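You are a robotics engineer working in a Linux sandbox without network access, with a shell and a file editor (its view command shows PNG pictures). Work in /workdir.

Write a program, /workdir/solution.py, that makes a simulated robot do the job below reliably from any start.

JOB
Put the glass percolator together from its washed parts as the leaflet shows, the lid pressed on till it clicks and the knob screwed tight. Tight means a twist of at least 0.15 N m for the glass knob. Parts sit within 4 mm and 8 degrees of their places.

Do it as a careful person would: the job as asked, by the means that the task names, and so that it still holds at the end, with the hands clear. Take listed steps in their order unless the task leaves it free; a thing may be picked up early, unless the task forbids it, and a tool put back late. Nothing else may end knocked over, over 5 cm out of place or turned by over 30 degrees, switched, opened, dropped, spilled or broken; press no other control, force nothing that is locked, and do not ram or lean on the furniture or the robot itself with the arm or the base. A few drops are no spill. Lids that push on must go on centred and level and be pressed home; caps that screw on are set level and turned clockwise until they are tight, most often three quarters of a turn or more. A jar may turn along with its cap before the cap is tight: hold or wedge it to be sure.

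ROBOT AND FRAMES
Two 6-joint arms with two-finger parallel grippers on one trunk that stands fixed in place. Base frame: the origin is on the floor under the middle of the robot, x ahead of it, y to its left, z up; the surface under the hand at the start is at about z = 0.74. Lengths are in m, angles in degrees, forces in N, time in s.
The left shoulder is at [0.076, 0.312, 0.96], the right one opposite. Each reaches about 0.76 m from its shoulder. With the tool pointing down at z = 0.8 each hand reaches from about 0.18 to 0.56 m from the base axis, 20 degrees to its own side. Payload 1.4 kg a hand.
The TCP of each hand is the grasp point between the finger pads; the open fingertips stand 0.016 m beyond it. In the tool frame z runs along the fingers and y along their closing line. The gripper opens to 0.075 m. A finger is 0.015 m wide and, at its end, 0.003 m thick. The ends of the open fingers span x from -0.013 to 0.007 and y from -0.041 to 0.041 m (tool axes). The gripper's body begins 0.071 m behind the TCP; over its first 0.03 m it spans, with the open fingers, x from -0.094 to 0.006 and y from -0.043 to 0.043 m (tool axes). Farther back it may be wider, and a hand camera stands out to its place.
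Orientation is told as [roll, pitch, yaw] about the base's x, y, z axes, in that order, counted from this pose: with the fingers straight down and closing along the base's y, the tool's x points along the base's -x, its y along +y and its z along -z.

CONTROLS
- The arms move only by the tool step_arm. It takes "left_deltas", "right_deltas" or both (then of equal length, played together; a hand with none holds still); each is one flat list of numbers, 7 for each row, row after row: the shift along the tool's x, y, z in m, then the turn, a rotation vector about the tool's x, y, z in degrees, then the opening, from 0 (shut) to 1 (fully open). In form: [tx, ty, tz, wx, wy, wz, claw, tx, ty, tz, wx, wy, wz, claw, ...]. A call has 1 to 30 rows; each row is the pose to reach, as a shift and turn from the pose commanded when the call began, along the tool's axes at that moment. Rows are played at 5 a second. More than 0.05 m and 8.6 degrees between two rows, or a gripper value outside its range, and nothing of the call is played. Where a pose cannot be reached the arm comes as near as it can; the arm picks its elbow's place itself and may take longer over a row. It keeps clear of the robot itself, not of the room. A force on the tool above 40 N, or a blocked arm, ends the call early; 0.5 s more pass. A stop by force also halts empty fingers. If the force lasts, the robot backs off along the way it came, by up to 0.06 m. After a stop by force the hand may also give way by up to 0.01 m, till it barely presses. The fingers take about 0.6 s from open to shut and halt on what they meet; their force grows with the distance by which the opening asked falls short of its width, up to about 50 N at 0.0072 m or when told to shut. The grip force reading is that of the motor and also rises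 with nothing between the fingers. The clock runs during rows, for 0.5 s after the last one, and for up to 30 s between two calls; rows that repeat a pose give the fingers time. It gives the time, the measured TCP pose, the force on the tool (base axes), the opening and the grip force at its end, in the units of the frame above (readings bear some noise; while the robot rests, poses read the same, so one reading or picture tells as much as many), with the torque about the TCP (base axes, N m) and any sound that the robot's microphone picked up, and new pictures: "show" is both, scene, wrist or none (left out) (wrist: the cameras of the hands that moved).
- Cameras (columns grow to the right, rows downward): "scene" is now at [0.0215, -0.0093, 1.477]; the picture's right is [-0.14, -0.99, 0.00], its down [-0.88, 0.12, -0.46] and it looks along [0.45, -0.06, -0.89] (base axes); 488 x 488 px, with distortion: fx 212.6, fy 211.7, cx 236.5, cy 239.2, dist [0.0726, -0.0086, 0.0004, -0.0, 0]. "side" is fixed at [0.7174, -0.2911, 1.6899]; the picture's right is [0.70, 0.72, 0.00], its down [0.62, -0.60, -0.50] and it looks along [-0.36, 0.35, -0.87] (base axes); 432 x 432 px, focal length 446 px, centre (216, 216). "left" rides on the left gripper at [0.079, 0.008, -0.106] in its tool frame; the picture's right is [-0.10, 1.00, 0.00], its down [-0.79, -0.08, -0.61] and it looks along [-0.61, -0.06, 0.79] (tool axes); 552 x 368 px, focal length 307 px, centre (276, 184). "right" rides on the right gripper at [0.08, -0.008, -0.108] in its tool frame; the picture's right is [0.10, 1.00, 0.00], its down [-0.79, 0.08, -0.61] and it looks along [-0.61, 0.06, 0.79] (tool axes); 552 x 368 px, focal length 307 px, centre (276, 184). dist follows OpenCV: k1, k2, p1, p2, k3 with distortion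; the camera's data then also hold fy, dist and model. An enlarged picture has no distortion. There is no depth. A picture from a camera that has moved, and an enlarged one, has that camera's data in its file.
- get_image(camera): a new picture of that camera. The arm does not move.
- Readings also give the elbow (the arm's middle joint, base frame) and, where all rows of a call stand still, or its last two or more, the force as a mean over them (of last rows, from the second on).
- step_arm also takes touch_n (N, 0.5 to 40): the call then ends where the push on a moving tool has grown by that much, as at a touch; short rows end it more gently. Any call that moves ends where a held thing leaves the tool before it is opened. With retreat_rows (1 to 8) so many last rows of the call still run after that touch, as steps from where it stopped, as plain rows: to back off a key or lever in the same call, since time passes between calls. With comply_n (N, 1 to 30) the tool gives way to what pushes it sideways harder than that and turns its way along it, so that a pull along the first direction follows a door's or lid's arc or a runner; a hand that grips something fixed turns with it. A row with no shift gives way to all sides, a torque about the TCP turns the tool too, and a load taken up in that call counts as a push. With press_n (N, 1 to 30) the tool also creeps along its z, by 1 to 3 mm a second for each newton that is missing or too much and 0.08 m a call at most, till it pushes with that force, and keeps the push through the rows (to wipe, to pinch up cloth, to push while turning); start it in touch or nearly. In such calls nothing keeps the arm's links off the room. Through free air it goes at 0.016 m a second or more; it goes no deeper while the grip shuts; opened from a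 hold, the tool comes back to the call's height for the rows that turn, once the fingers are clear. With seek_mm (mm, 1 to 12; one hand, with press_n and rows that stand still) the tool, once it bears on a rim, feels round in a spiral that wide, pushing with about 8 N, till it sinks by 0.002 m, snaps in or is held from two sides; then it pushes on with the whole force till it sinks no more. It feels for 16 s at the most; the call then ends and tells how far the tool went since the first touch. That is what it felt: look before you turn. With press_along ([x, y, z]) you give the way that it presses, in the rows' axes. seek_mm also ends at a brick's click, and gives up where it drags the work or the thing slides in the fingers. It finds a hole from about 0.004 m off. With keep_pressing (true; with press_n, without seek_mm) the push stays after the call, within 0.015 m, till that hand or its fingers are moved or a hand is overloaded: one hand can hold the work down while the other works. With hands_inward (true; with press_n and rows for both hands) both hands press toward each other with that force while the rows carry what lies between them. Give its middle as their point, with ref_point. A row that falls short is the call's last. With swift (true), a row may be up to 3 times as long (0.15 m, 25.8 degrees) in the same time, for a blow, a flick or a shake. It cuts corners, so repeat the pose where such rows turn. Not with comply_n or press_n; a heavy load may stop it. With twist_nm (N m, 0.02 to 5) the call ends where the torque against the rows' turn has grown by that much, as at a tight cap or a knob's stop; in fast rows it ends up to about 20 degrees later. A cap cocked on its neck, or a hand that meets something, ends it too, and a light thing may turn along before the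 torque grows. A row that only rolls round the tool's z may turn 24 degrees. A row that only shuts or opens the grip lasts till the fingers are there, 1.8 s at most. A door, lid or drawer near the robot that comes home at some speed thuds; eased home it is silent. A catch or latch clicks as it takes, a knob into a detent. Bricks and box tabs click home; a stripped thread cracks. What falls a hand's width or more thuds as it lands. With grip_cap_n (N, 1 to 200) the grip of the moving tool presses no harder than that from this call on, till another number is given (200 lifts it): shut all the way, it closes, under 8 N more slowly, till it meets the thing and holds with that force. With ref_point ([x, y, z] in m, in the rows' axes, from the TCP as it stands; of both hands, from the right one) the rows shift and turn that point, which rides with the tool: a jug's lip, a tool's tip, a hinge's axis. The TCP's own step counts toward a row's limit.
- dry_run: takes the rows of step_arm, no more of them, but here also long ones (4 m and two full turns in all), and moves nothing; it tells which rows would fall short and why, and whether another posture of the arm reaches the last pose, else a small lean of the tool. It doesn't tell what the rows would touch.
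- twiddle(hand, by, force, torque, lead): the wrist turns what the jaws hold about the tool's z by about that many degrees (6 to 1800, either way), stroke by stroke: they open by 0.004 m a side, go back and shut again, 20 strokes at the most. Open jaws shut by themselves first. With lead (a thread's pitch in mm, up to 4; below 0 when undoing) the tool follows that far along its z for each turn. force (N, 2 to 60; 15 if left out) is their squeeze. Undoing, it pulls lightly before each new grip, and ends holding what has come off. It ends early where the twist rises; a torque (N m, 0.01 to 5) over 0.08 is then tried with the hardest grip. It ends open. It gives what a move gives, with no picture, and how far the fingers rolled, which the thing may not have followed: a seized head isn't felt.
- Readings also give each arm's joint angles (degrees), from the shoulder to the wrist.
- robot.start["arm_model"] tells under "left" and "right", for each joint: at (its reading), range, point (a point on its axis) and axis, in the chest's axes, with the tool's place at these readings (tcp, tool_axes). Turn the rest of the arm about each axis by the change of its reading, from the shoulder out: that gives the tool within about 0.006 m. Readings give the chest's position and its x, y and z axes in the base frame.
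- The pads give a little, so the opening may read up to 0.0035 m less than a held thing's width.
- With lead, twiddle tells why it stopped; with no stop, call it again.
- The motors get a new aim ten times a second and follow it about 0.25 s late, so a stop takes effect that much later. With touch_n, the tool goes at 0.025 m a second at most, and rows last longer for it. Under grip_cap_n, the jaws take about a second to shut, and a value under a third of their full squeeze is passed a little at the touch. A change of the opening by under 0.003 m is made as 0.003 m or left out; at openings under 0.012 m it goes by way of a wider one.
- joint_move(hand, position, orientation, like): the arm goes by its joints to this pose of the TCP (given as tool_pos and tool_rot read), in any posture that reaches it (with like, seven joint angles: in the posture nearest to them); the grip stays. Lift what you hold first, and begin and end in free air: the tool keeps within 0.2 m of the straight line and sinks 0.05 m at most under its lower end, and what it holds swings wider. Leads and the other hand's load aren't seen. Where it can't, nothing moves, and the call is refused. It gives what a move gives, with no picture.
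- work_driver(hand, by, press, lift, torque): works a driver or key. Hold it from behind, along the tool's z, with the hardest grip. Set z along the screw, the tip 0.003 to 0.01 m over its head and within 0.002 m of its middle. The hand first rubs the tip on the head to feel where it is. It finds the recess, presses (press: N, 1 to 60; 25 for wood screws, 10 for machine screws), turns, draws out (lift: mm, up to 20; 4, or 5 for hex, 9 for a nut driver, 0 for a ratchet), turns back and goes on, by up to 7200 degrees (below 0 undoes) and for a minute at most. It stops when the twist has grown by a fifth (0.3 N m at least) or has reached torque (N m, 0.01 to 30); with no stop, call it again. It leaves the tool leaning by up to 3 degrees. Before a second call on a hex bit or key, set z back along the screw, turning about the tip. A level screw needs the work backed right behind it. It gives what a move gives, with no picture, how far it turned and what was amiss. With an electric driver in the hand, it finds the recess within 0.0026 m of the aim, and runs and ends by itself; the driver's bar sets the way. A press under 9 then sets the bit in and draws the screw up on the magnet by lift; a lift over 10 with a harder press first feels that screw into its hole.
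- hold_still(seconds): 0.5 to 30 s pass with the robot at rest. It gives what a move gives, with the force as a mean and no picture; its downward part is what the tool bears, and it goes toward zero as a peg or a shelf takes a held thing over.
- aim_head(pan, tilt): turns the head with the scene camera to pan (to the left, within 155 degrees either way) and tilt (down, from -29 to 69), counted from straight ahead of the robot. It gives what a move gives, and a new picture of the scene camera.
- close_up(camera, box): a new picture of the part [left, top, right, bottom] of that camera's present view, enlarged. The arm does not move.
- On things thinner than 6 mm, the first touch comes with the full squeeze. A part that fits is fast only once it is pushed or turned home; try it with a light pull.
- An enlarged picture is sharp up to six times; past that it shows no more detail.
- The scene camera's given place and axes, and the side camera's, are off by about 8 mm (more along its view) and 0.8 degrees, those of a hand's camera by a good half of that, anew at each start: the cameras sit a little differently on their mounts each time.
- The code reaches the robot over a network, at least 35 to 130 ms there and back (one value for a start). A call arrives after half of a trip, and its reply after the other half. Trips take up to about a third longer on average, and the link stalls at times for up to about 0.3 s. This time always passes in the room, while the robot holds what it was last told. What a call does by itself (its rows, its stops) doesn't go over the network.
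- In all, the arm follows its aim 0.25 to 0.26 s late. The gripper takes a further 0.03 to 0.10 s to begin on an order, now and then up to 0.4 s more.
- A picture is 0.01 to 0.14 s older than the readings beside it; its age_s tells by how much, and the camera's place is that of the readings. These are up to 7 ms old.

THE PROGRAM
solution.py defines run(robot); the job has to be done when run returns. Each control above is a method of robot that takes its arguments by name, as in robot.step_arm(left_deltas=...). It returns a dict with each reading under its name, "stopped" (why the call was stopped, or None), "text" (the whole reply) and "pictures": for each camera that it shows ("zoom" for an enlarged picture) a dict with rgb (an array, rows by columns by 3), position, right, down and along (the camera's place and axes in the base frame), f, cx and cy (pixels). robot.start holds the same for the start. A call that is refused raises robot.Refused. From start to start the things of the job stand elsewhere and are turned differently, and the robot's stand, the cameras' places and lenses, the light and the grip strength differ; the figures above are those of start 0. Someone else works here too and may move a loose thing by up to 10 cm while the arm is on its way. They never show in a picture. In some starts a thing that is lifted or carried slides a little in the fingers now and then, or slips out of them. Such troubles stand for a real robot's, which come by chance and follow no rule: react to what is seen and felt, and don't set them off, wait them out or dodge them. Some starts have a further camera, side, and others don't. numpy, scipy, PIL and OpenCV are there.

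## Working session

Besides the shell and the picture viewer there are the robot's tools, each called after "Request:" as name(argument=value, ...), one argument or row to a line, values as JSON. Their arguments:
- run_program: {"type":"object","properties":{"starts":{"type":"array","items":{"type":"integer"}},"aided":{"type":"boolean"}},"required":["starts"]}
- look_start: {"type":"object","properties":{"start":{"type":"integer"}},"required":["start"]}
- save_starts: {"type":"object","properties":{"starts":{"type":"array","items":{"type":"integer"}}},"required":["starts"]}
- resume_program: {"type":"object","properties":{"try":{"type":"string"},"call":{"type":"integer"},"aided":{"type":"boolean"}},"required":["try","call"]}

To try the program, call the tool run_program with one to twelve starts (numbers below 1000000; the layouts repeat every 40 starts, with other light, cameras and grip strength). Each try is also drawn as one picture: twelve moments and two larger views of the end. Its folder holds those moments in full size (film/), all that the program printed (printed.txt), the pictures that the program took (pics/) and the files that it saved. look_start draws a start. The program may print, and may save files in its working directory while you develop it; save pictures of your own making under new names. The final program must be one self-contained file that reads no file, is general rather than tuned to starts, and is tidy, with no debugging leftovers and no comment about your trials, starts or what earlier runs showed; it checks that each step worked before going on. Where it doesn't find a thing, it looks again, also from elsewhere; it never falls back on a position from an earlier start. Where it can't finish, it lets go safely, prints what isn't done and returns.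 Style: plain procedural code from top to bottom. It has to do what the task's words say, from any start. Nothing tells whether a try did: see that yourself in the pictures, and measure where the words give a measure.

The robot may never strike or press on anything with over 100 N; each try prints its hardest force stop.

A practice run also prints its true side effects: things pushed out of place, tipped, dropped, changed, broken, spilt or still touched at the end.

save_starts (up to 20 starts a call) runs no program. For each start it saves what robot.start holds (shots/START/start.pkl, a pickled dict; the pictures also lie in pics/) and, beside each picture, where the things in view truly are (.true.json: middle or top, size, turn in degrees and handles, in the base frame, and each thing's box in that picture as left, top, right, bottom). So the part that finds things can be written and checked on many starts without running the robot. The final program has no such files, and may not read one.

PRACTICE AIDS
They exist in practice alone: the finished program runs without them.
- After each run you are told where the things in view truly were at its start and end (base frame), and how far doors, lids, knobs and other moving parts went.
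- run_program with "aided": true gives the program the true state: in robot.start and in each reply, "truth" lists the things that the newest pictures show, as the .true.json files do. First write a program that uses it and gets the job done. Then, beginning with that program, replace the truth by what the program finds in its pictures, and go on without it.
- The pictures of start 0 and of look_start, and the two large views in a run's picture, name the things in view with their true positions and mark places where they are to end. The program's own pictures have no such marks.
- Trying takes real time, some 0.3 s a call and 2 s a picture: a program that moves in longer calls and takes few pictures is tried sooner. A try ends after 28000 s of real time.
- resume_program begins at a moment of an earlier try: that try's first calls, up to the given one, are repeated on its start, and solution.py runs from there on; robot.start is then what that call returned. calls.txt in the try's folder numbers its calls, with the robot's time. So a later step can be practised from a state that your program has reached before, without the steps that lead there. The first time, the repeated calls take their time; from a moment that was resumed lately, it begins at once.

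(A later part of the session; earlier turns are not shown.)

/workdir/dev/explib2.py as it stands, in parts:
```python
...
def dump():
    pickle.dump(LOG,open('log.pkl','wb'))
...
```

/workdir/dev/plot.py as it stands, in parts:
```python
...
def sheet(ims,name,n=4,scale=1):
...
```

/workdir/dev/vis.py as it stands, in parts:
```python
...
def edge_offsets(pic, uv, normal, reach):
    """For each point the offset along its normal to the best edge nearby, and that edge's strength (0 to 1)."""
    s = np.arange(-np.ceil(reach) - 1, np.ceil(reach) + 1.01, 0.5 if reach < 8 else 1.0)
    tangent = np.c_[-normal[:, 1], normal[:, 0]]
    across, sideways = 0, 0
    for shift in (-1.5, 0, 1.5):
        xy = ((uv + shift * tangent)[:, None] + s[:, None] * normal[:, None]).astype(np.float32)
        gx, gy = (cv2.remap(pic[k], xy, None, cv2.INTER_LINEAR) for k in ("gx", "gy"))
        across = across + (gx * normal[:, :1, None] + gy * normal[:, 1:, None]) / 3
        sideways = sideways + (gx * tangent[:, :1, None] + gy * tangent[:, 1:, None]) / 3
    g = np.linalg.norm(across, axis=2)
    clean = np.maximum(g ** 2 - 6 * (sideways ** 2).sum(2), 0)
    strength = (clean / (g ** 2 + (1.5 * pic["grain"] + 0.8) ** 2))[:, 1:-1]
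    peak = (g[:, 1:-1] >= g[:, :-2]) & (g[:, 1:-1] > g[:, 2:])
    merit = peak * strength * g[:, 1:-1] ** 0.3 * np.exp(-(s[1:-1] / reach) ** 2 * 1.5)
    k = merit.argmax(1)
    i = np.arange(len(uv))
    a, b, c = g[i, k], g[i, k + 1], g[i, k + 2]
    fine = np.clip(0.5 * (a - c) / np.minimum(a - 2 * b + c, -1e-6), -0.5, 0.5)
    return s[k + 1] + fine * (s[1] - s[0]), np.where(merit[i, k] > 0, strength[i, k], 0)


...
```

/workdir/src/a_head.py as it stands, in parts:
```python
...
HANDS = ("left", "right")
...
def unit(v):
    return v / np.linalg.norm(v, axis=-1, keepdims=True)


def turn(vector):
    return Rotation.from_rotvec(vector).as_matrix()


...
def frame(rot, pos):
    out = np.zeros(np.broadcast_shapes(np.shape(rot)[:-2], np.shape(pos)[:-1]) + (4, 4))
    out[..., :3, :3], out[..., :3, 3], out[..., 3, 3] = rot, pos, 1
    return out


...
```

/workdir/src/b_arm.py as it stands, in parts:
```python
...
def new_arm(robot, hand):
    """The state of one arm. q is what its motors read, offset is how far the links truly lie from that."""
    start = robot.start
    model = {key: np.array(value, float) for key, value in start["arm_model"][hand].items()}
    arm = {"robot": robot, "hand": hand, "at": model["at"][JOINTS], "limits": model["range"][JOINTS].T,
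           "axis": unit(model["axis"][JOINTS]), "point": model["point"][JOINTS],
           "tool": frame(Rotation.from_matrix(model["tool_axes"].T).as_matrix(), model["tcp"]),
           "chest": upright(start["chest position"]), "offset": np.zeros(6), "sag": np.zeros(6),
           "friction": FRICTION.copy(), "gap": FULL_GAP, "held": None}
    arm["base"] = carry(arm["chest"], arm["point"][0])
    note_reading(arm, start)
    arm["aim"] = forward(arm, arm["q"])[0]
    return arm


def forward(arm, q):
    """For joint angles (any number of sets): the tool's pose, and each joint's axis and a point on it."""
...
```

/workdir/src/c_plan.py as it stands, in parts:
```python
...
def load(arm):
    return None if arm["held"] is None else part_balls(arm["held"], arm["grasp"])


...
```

View /workdir/tmp/a.png

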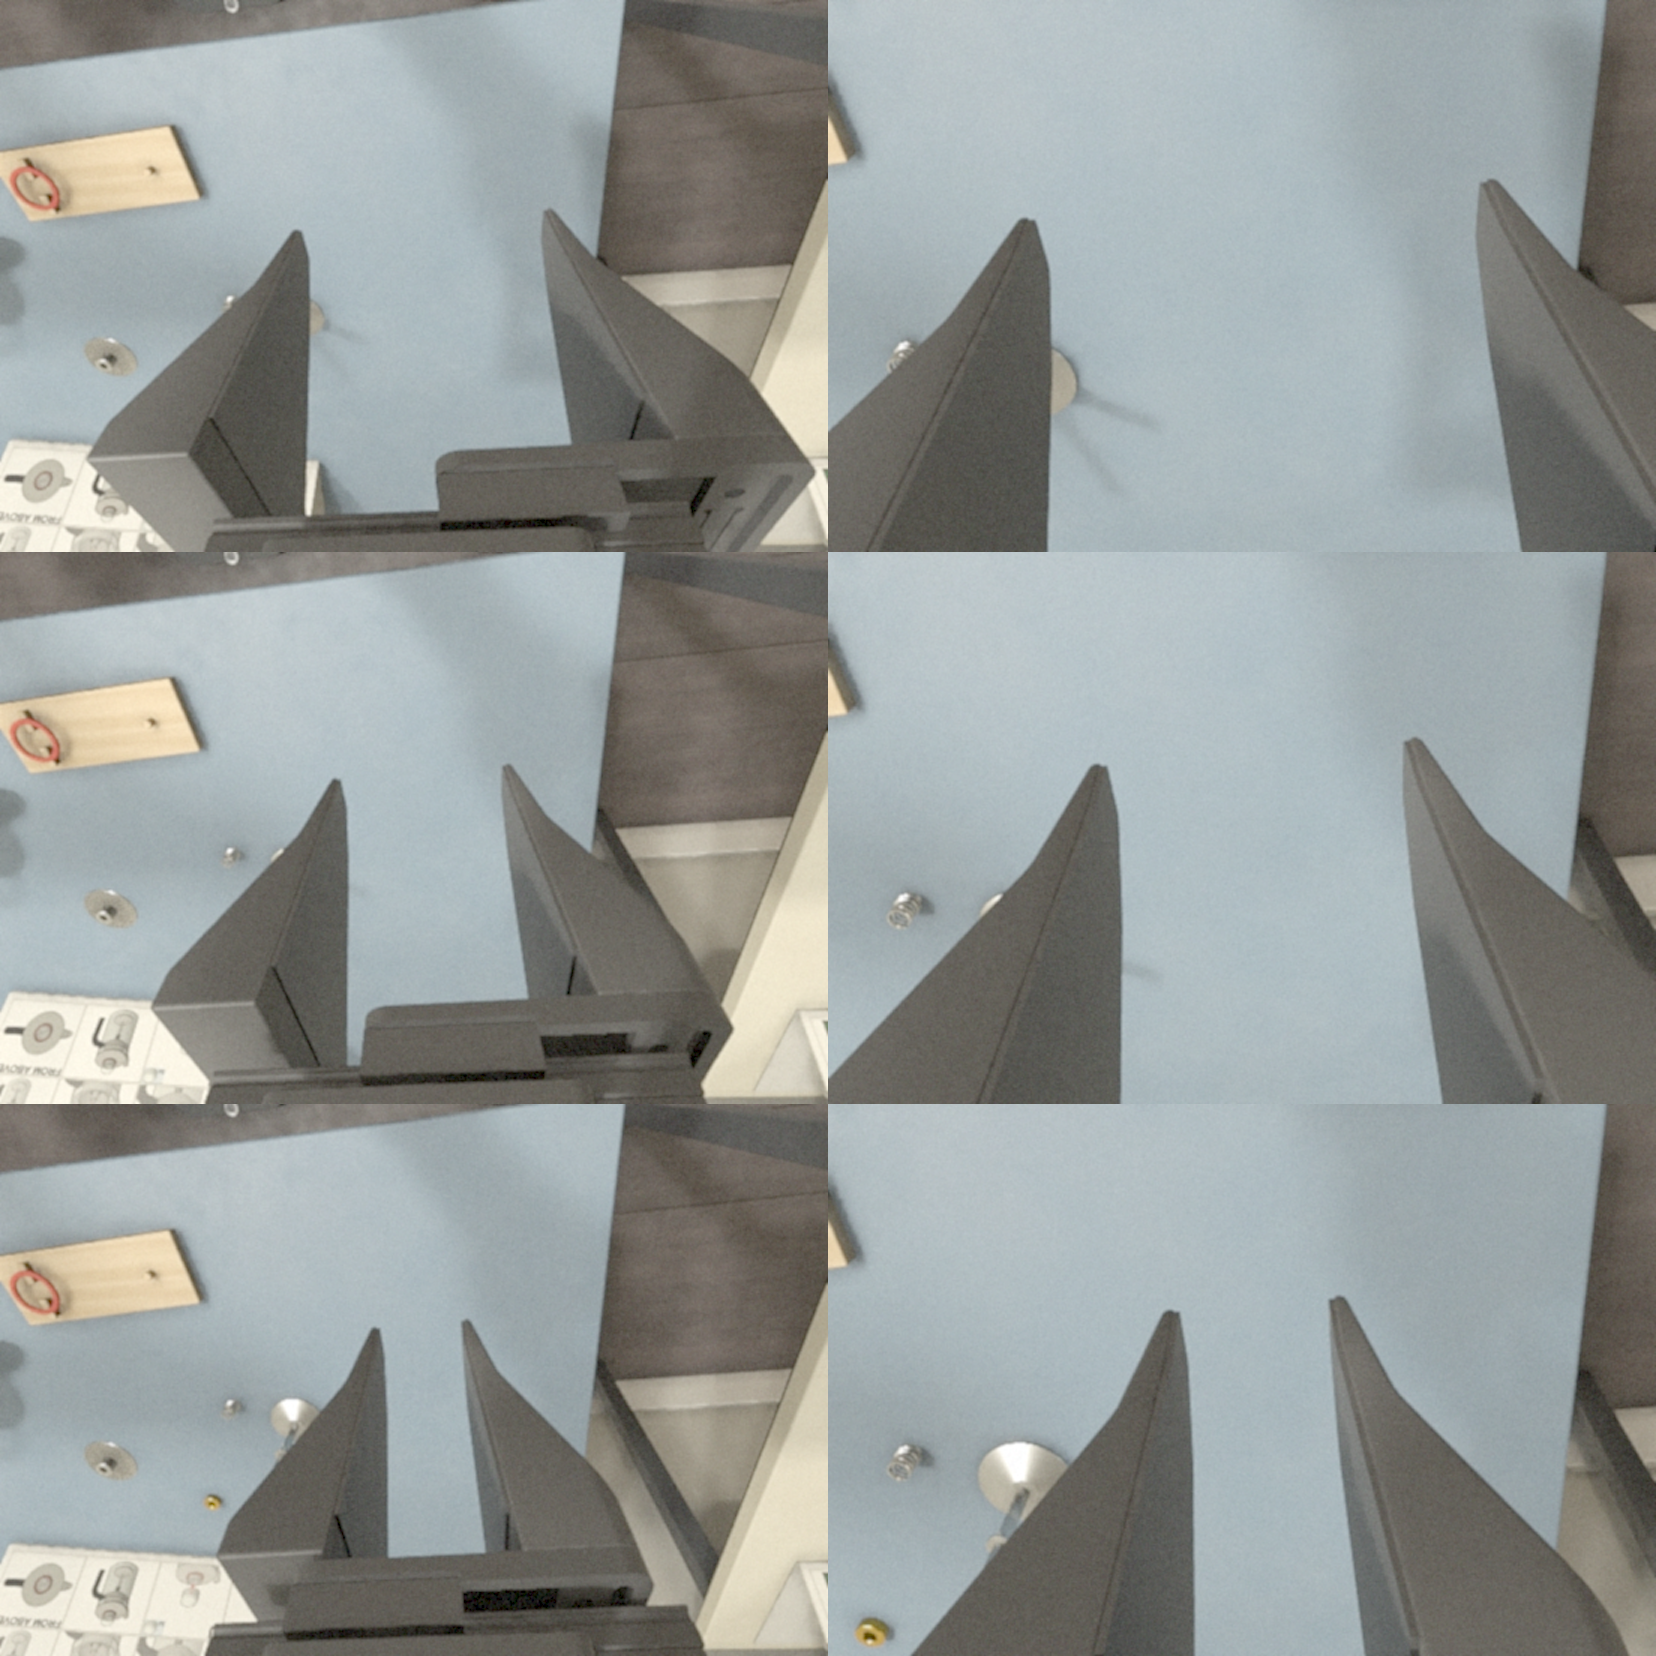

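```bash
cd /workdir; cat > dev/lib.py <<'E'
import sys,pickle,glob,types,time,json,os,re
sys.path.insert(0,'/workdir/dev')
from plot import *
def use(*files):
    g=sys._getframe(1).f_globals
    for f in files: exec(compile(open('/workdir/src/'+f).read(),f,'exec'),g)
np.set_printoptions(precision=2,suppress=True,linewidth=220)
E
cat > src/d_vision.py <<'E'

# ---------------------------------------------------------------- edge models in pictures

def prepare(shot, camera=None):
    """A picture with its gradients. The camera's frame is the picture's own unless one is given."""
    rgb = shot["rgb"].astype(np.float32)
    red, green, blue = np.moveaxis(rgb, 2, 0)
    lab = cv2.GaussianBlur(np.dstack([rgb.mean(2), (red - blue) * 0.6, (red + blue - 2 * green) * 0.35]), (0, 0), 0.8)
    gx, gy = cv2.Sobel(lab, -1, 1, 0, scale=0.125), cv2.Sobel(lab, -1, 0, 1, scale=0.125)
    return {"rgb": shot["rgb"], "lab": lab, "gx": gx, "gy": gy, "free": np.ones(lab.shape[:2], bool),
            "grain": float(np.median(np.sqrt((gx[::3, ::3] ** 2 + gy[::3, ::3] ** 2).sum(2)))),
            "camera": camera_of(shot) if camera is None else camera,
            "f": shot["f"], "centre": np.array([shot["cx"], shot["cy"]]) - 0.5}


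def camera_of(shot):
    return frame(Rotation.from_matrix(np.c_[shot["right"], shot["down"], shot["along"]]).as_matrix(), shot["position"])


def project(pic, points):
    x = (points - pic["camera"][:3, 3]) @ pic["camera"][:3, :3]
    return pic["centre"] + pic["f"] * x[..., :2] / np.maximum(x[..., 2:], 1e-3), x[..., 2]


def ray(pic, uv):
    x = (np.asarray(uv, float) - pic["centre"]) / pic["f"]
    return np.concatenate([x, np.ones_like(x[..., :1])], -1) @ pic["camera"][:3, :3].T


def onto_plane(pic, uv, z):
    eye, way = pic["camera"][:3, 3], ray(pic, uv)
    return eye + way * (z - eye[2]) / np.minimum(way[..., 2:], -1e-3)


def edge_offsets(pic, uv, normal, reach):
    """For each point the offset along its normal to the best edge nearby, and that edge's strength (0 to 1)."""
    s = np.arange(-np.ceil(reach) - 1, np.ceil(reach) + 1.01, 0.5 if reach < 8 else 1.0)
    tangent = np.c_[-normal[:, 1], normal[:, 0]]
    across, sideways = 0, 0
    for shift in (-1.5, 0, 1.5):
        xy = ((uv + shift * tangent)[:, None] + s[:, None] * normal[:, None]).astype(np.float32)
        gx, gy = (cv2.remap(pic[k], xy, None, cv2.INTER_LINEAR) for k in ("gx", "gy"))
        across = across + (gx * normal[:, :1, None] + gy * normal[:, 1:, None]) / 3
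        sideways = sideways + (gx * tangent[:, :1, None] + gy * tangent[:, 1:, None]) / 3
    g = np.linalg.norm(across, axis=2)
    clean = np.maximum(g ** 2 - 6 * (sideways ** 2).sum(2), 0)
    strength = (clean / (g ** 2 + (1.5 * pic["grain"] + 0.8) ** 2))[:, 1:-1]
    peak = (g[:, 1:-1] >= g[:, :-2]) & (g[:, 1:-1] > g[:, 2:])
    merit = peak * strength * g[:, 1:-1] ** 0.3 * np.exp(-(s[1:-1] / reach) ** 2 * 1.5)
    k, i = merit.argmax(1), np.arange(len(uv))
    a, b, c = g[i, k], g[i, k + 1], g[i, k + 2]
    fine = np.clip(0.5 * (a - c) / np.minimum(a - 2 * b + c, -1e-6), -0.5, 0.5)
    return s[k + 1] + fine * (s[1] - s[0]), np.where(merit[i, k] > 0, strength[i, k], 0)

E
cat > dev/finger.py <<'E'
from lib import *
use('a_head.py','b_arm.py','d_vision.py')
from scipy.optimize import least_squares
D=[]
for d in sorted(glob.glob('/workdir/runs/01[23]*/log.pkl')):
    L,TR,st=pickle.load(open(d,'rb'))
    for h in HANDS:
        arm=new_arm(types.SimpleNamespace(start=st),h)
        R=[r for r in L if r['hand']==h and r['tag'].startswith('finger')]
        ms=[np.linalg.inv(forward(arm,r['q'])[0])@camera_of(r['pic']) for r in L if r['hand']==h]
        M=frame(Rotation.from_matrix(np.array(ms)[:,:3,:3]).mean().as_matrix(),np.mean(ms,0)[:3,3])
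        print(d[-20:-8],h,M[:3,3]*1000,M[:3,2].round(3),R[0]['pic']['f'],np.std(ms,0)[:3,3]*1000)
        D.append(dict(M=M,pics=[(prepare(r['pic'],M),r['opening']) for r in R],name=d[-16:-8]+h))
pickle.dump(D,open('/workdir/tmp/fingers.pkl','wb'))
P=D[0]['pics']
def tri(obs):
    def res(v):
        return np.concatenate([project(P[k][0],np.array([v[0]/1000,s*(P[k][1]/2+v[1]/1000),v[2]/1000]))[0]-((np.array(uv)-[828*(k%2),552*(k//2)]+0.5)/1.5-0.5) for k,s,uv in obs])
    r=least_squares(res,[0,0,0]); print(r.x,np.abs(r.fun).max())
tri([(1,-1,(1035,221)),(1,1,(1481,184)),(5,-1,(1180,1313)),(5,1,(1329,1300))])
tri([(1,-1,(1022,219)),(1,1,(1497,180)),(5,-1,(1166,1311)),(5,1,(1345,1297))])
tri([(1,-1,(1049,268)),(1,1,(1477,232)),(5,-1,(1188,1365)),(5,1,(1331,1350))])
tri([(1,-1,(944,322)),(1,1,(1590,277)),(5,-1,(1117,1413)),(5,1,(1397,1391))])
tri([(0,-1,(106,425)),(0,1,(750,375)),(4,-1,(228,1525)),(4,1,(630,1505))])
tri([(0,-1,(88,459)),(4,-1,(218,1555))])
tri([(0,-1,(190,455)),(4,-1,(322,1548))])
tri([(0,1,(438,458)),(2,1,(367,1013))])
E
python3 dev/finger.py
```

```text
s/012_start4 left [  79.55    7.1  -107.85] [-0.61 -0.06  0.79] 306.8 [0.3  0.18 0.19]
s/012_start4 right [  79.84   -7.89 -107.17] [-0.61  0.06  0.79] 306.8 [0.2  0.15 0.12]
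s/013_start1 left [  79.88    7.06 -107.85] [-0.61 -0.06  0.79] 306.8 [0.33 0.13 0.19]
s/013_start1 right [  80.06   -8.02 -107.19] [-0.61  0.06  0.79] 306.8 [0.24 0.17 0.18]
/013_start14 left [  79.17    7.75 -107.76] [-0.61 -0.06  0.79] 306.8 [0.21 0.47 0.18]
/013_start14 right [  79.82   -7.81 -107.09] [-0.61  0.06  0.79] 306.8 [0.16 0.2  0.18]
/013_start18 left [  80.17    8.29 -108.29] [-0.61 -0.06  0.79] 306.8 [0.3  0.34 0.19]
/013_start18 right [  80.15   -7.71 -107.33] [-0.61  0.06  0.79] 306.8 [0.19 0.2  0.16]
s/013_start5 left [  79.56    7.27 -107.91] [-0.61 -0.06  0.79] 306.8 [0.24 0.16 0.2 ]
s/013_start5 right [  79.72   -8.01 -107.26] [-0.61  0.06  0.79] 306.8 [0.18 0.17 0.14]
s/013_start7 left [  80.36    7.8  -108.16] [-0.61 -0.06  0.79] 306.8 [0.16 0.27 0.2 ]
s/013_start7 right [  80.11   -7.87 -107.29] [-0.61  0.06  0.79] 306.8 [0.22 0.15 0.15]
s/013_start9 left [  79.54    8.34 -108.05] [-0.61 -0.06  0.79] 306.8 [0.89 0.17 0.86]
s/013_start9 right [  80.04   -7.61 -107.32] [-0.61  0.06  0.79] 306.8 [0.46 0.12 0.35]
[ 0.45  2.05 24.3 ] 10.10577526527237
[ 0.06  5.02 25.87] 10.968227979874484
[-10.39   2.09  24.35] 9.790481662287334
[ 3.12  9.66 -7.91] 15.760602555826665
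[ -1.13  30.22 -48.07] 7.128171091292103
[  6.33  23.56 -60.82] 0.20749549223177155
[  5.48   4.43 -60.34] 1.176905220069841
[  5.32 -33.38 -63.82] 0.28687072760101273
```

```bash
cd /workdir; cat > dev/finger2.py <<'E'
from lib import *
use('a_head.py','b_arm.py','d_vision.py')
from scipy.optimize import least_squares
D=pickle.load(open('/workdir/tmp/fingers.pkl','rb'))
P=D[0]['pics']
OBS=[[(0,-1,(306,515)),(4,-1,(387,1556))][:0]+[(1,-1,(1048,450)),(5,-1,(1194,1550))],
 [(1,-1,(1049,268)),(1,1,(1477,232)),(5,-1,(1188,1365)),(5,1,(1331,1350))],
 [(1,-1,(1035,221)),(1,1,(1481,184)),(5,-1,(1180,1313)),(5,1,(1329,1300))],
 [(1,-1,(1022,219)),(1,1,(1497,180)),(5,-1,(1166,1311)),(5,1,(1345,1297))],
 [(1,-1,(944,322)),(1,1,(1590,277)),(5,-1,(1117,1413)),(5,1,(1397,1391))],
 [(0,-1,(106,425)),(0,1,(750,375)),(4,-1,(228,1525)),(4,1,(630,1505))]]
def cam(M,e): return frame(turn(np.radians(e[3:]))@M[:3,:3],M[:3,3]+e[:3]/1000)
def res(v):
    V=v[6:].reshape(-1,3); out=[v[:3]/4,v[3:6]/0.4,[(V[2,2]-16)*2,(V[2,0]-5)]]
    for x,obs in zip(V,OBS):
        for k,s,uv in obs:
            out.append(project(dict(P[k][0],camera=cam(D[0]['M'],v[:6])),np.array([x[0]/1000,s*(P[k][1]/2+x[1]/1000),x[2]/1000]))[0]-((np.array(uv)-[828*(k%2),552*(k//2)]+0.5)/1.5-0.5))
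    return np.concatenate(out)
r=least_squares(res,np.zeros(6+18)); print(r.x[:6],r.x[6:].reshape(-1,3),np.abs(r.fun).max())
V=r.x[6:].reshape(-1,3); V[0]=[-50,0,-20]
def pts(V,gap,s,n=(14,8,2,14,14)):
    A=[];T=[]
    for a,b,k in zip(V,V[1:],n):
        A.append(np.linspace(a,b,k+2)[1:-1]); T.append(np.tile(unit(b-a),(k,1)))
    A=np.vstack(A)/1000; T=np.vstack(T); return (A+[0,gap/2,0])*[1,s,1],T*[1,s,1]
def proj(p,M,V,gap):
    A,T=(np.vstack(x) for x in zip(pts(V,gap,1),pts(V,gap,-1))); q=dict(p,camera=M)
    uv=project(q,A)[0]; d=unit(project(q,A+1e-5*T)[0]-uv); return uv,np.c_[d[:,1],-d[:,0]]
E=np.zeros((len(D),6))
# coarse search for each mount
for i,d in enumerate(D):
    best=[]
    dark=[cv2.GaussianBlur(p['lab'][...,0],(0,0),1) for p,g in d['pics']]
    for dx in np.arange(-8,8.1,1.5):
      for dy in np.arange(-8,8.1,0.75):
        for dz in (-6,-3,0,3,6):
          e=np.r_[np.array([0.79,0,0.61])*dx+[0,dy,0]+np.array([-0.61,0,0.79])*dz,0,0,0]; sc=0
          for k in (0,4):
            p,g=d['pics'][k]; uv,n=proj(p,cam(d['M'],e),V,g); n[len(n)//2:]*=-1
            f=lambda x:cv2.remap(dark[k],x[None].astype(np.float32),None,cv2.INTER_LINEAR)[0]
            sc+=np.mean(np.clip(f(uv+2*n)-f(uv-2*n),-30,30))
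          best.append((abs(sc),e))
    E[i]=max(best,key=lambda x:x[0])[1]
for reach in (8,6,4,3,2):
    obs=[]
    for i,d in enumerate(D):
        for p,g in d['pics']:
            uv,n=proj(p,cam(d['M'],E[i]),V,g); ok=(uv>3).all(1)&(uv<[548,364]).all(1)
            o,s=edge_offsets(p,np.clip(uv,0,600),n,reach); obs.append((i,p,g,uv+o[:,None]*n,n,s*ok))
    def res(v):
        W=v[:18].reshape(-1,3); e=v[18:].reshape(-1,6); out=[(e/[3,3,3,.4,.4,.4]).ravel(),[(W[2,2]-16)*10,W[2,1]*0,(W[0,0]+50)],(W-V).ravel()*0.3]
        for i,p,g,t,n,s in obs: out.append(((proj(p,cam(D[i]['M'],e[i]),W,g)[0]-t)*n).sum(1)*s)
        return np.concatenate(out)
    r=least_squares(res,np.r_[V.ravel(),E.ravel()],loss='soft_l1',f_scale=0.7,max_nfev=6)
    V=r.x[:18].reshape(-1,3); E=r.x[18:].reshape(-1,6); print(reach,np.median(np.abs(r.fun)),flush=True)
print(V); print(E); print(E.mean(0),E.std(0))
pickle.dump((V,{d['name']:cam(d['M'],e) for d,e in zip(D,E)}),open('/workdir/tmp/mounts.pkl','wb'))
ims=[]
for i in (0,3,6,9):
  for k in (1,5):
    p,g=D[i]['pics'][k]; im=(255*(p['rgb']/255.)**0.6).astype(np.uint8); uv,n=proj(p,cam(D[i]['M'],E[i]),V,g)
    for u,v in uv: cv2.circle(im,(int(u*16),int(v*16)),16,(255,0,0),-1,cv2.LINE_AA,4)
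    ims.append(im)
sheet(ims,'/workdir/tmp/a.png',4)
E
time python3 dev/finger2.py
```

```text
[-0.86 -2.31  0.9   0.05 -0.01 -0.25] [[-26.18   0.65  -8.47]
 [ -5.01   0.14  16.02]
 [  5.05   0.1   15.99]
 [  4.91   2.77  17.1 ]
 [  7.85   7.01 -14.34]
 [  2.11  27.2  -50.2 ]] 8.298174016795826
8 0.44025913058716537
6 0.23172992704360937
4 0.21249977968568448
3 0.15139647408073056
2 0.13573601619698084
[[-45.48   1.64 -29.13]
 [ -9.2   -0.22  13.06]
 [  4.39   0.18  15.85]
 [  4.39   2.85  15.04]
 [  4.64   7.59 -12.16]
 [  4.88  24.15 -52.24]]
[[-2.29 -0.88 -0.49  0.47  0.17  0.06]
 [-5.64  2.59  1.13 -0.18 -0.15 -0.27]
 [-0.74 -2.25 -1.39 -0.14  0.23 -0.25]
 [-1.04  0.82 -1.3  -0.01 -0.13  0.33]
 [ 2.42 -1.84 -6.   -0.35 -0.11 -0.24]
 [ 4.95 -0.85 -7.21 -0.24 -0.26  0.24]
 [-2.93  1.43  2.58  0.02 -0.23  0.02]
 [-2.72 -4.5  -1.7  -0.38 -0.49 -0.04]
 [ 2.58  2.95 -0.25  0.13 -0.59  0.52]
 [ 2.17  3.26  1.09  0.11 -0.59 -0.19]
 [-2.96 -3.02  1.15 -0.38 -0.61  0.13]
 [ 3.66  2.86  2.21 -0.16  0.15 -0.08]
 [ 3.8  -3.89 -8.97  0.05  0.48 -0.24]
 [-4.04  0.22  2.37 -0.18  0.13  0.18]]
[-0.2  -0.22 -1.2  -0.09 -0.14  0.01] [3.26 2.55 3.55 0.23 0.33 0.24]
real	0m52.459s
user	0m55.395s
sys	0m0.485s
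```

View /workdir/tmp/a.png

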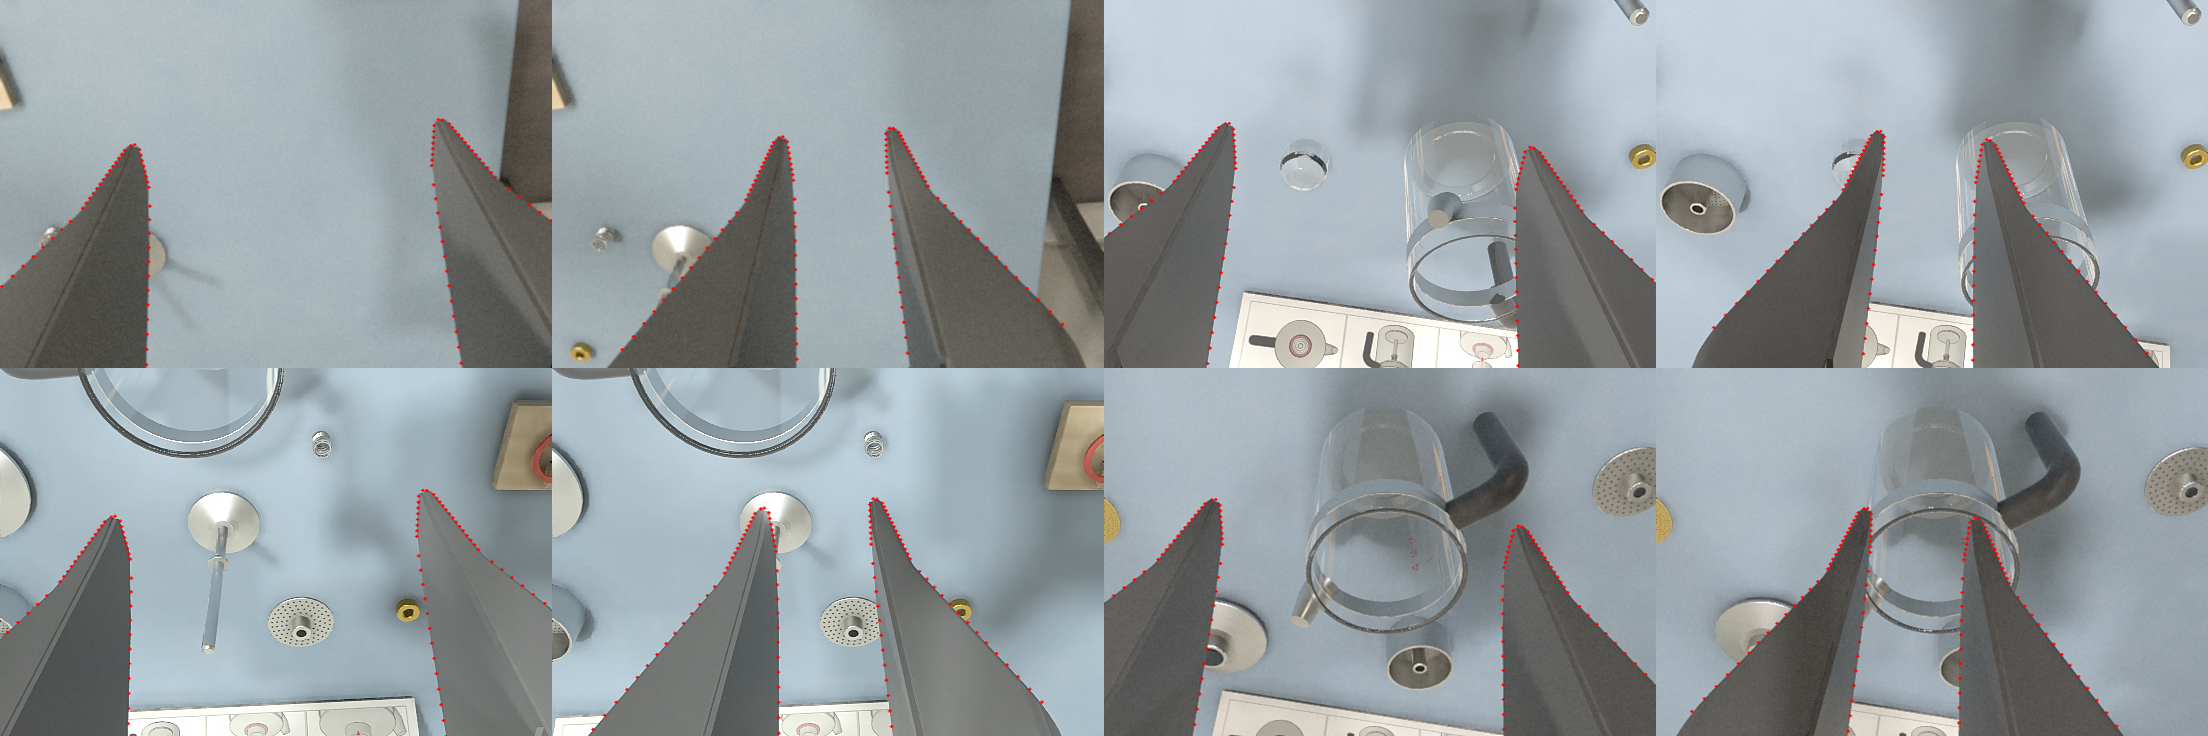

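```bash
cd /workdir; cat > dev/look.py <<'E'
from lib import *
ims=[]
for n in sys.argv[1:]:
    row=[]
    for d in sorted(glob.glob('/workdir/runs/01[23]*/log.pkl')):
        L,TR,st=pickle.load(open(d,'rb'))
        R=[r for r in L if r['tag']=='zoom' and n in r['name']]
        if R: row.append(np.ascontiguousarray(R[len(row)%len(R)]['pic']['rgb'][::-1,::-1][:,92:460]))
    ims+=(row+[row[0]*0]*6)[:6]
sheet(ims,'/workdir/tmp/a.png',6)
E
python3 dev/look.py spring knob percolator stem
```

```text
(no output)
```

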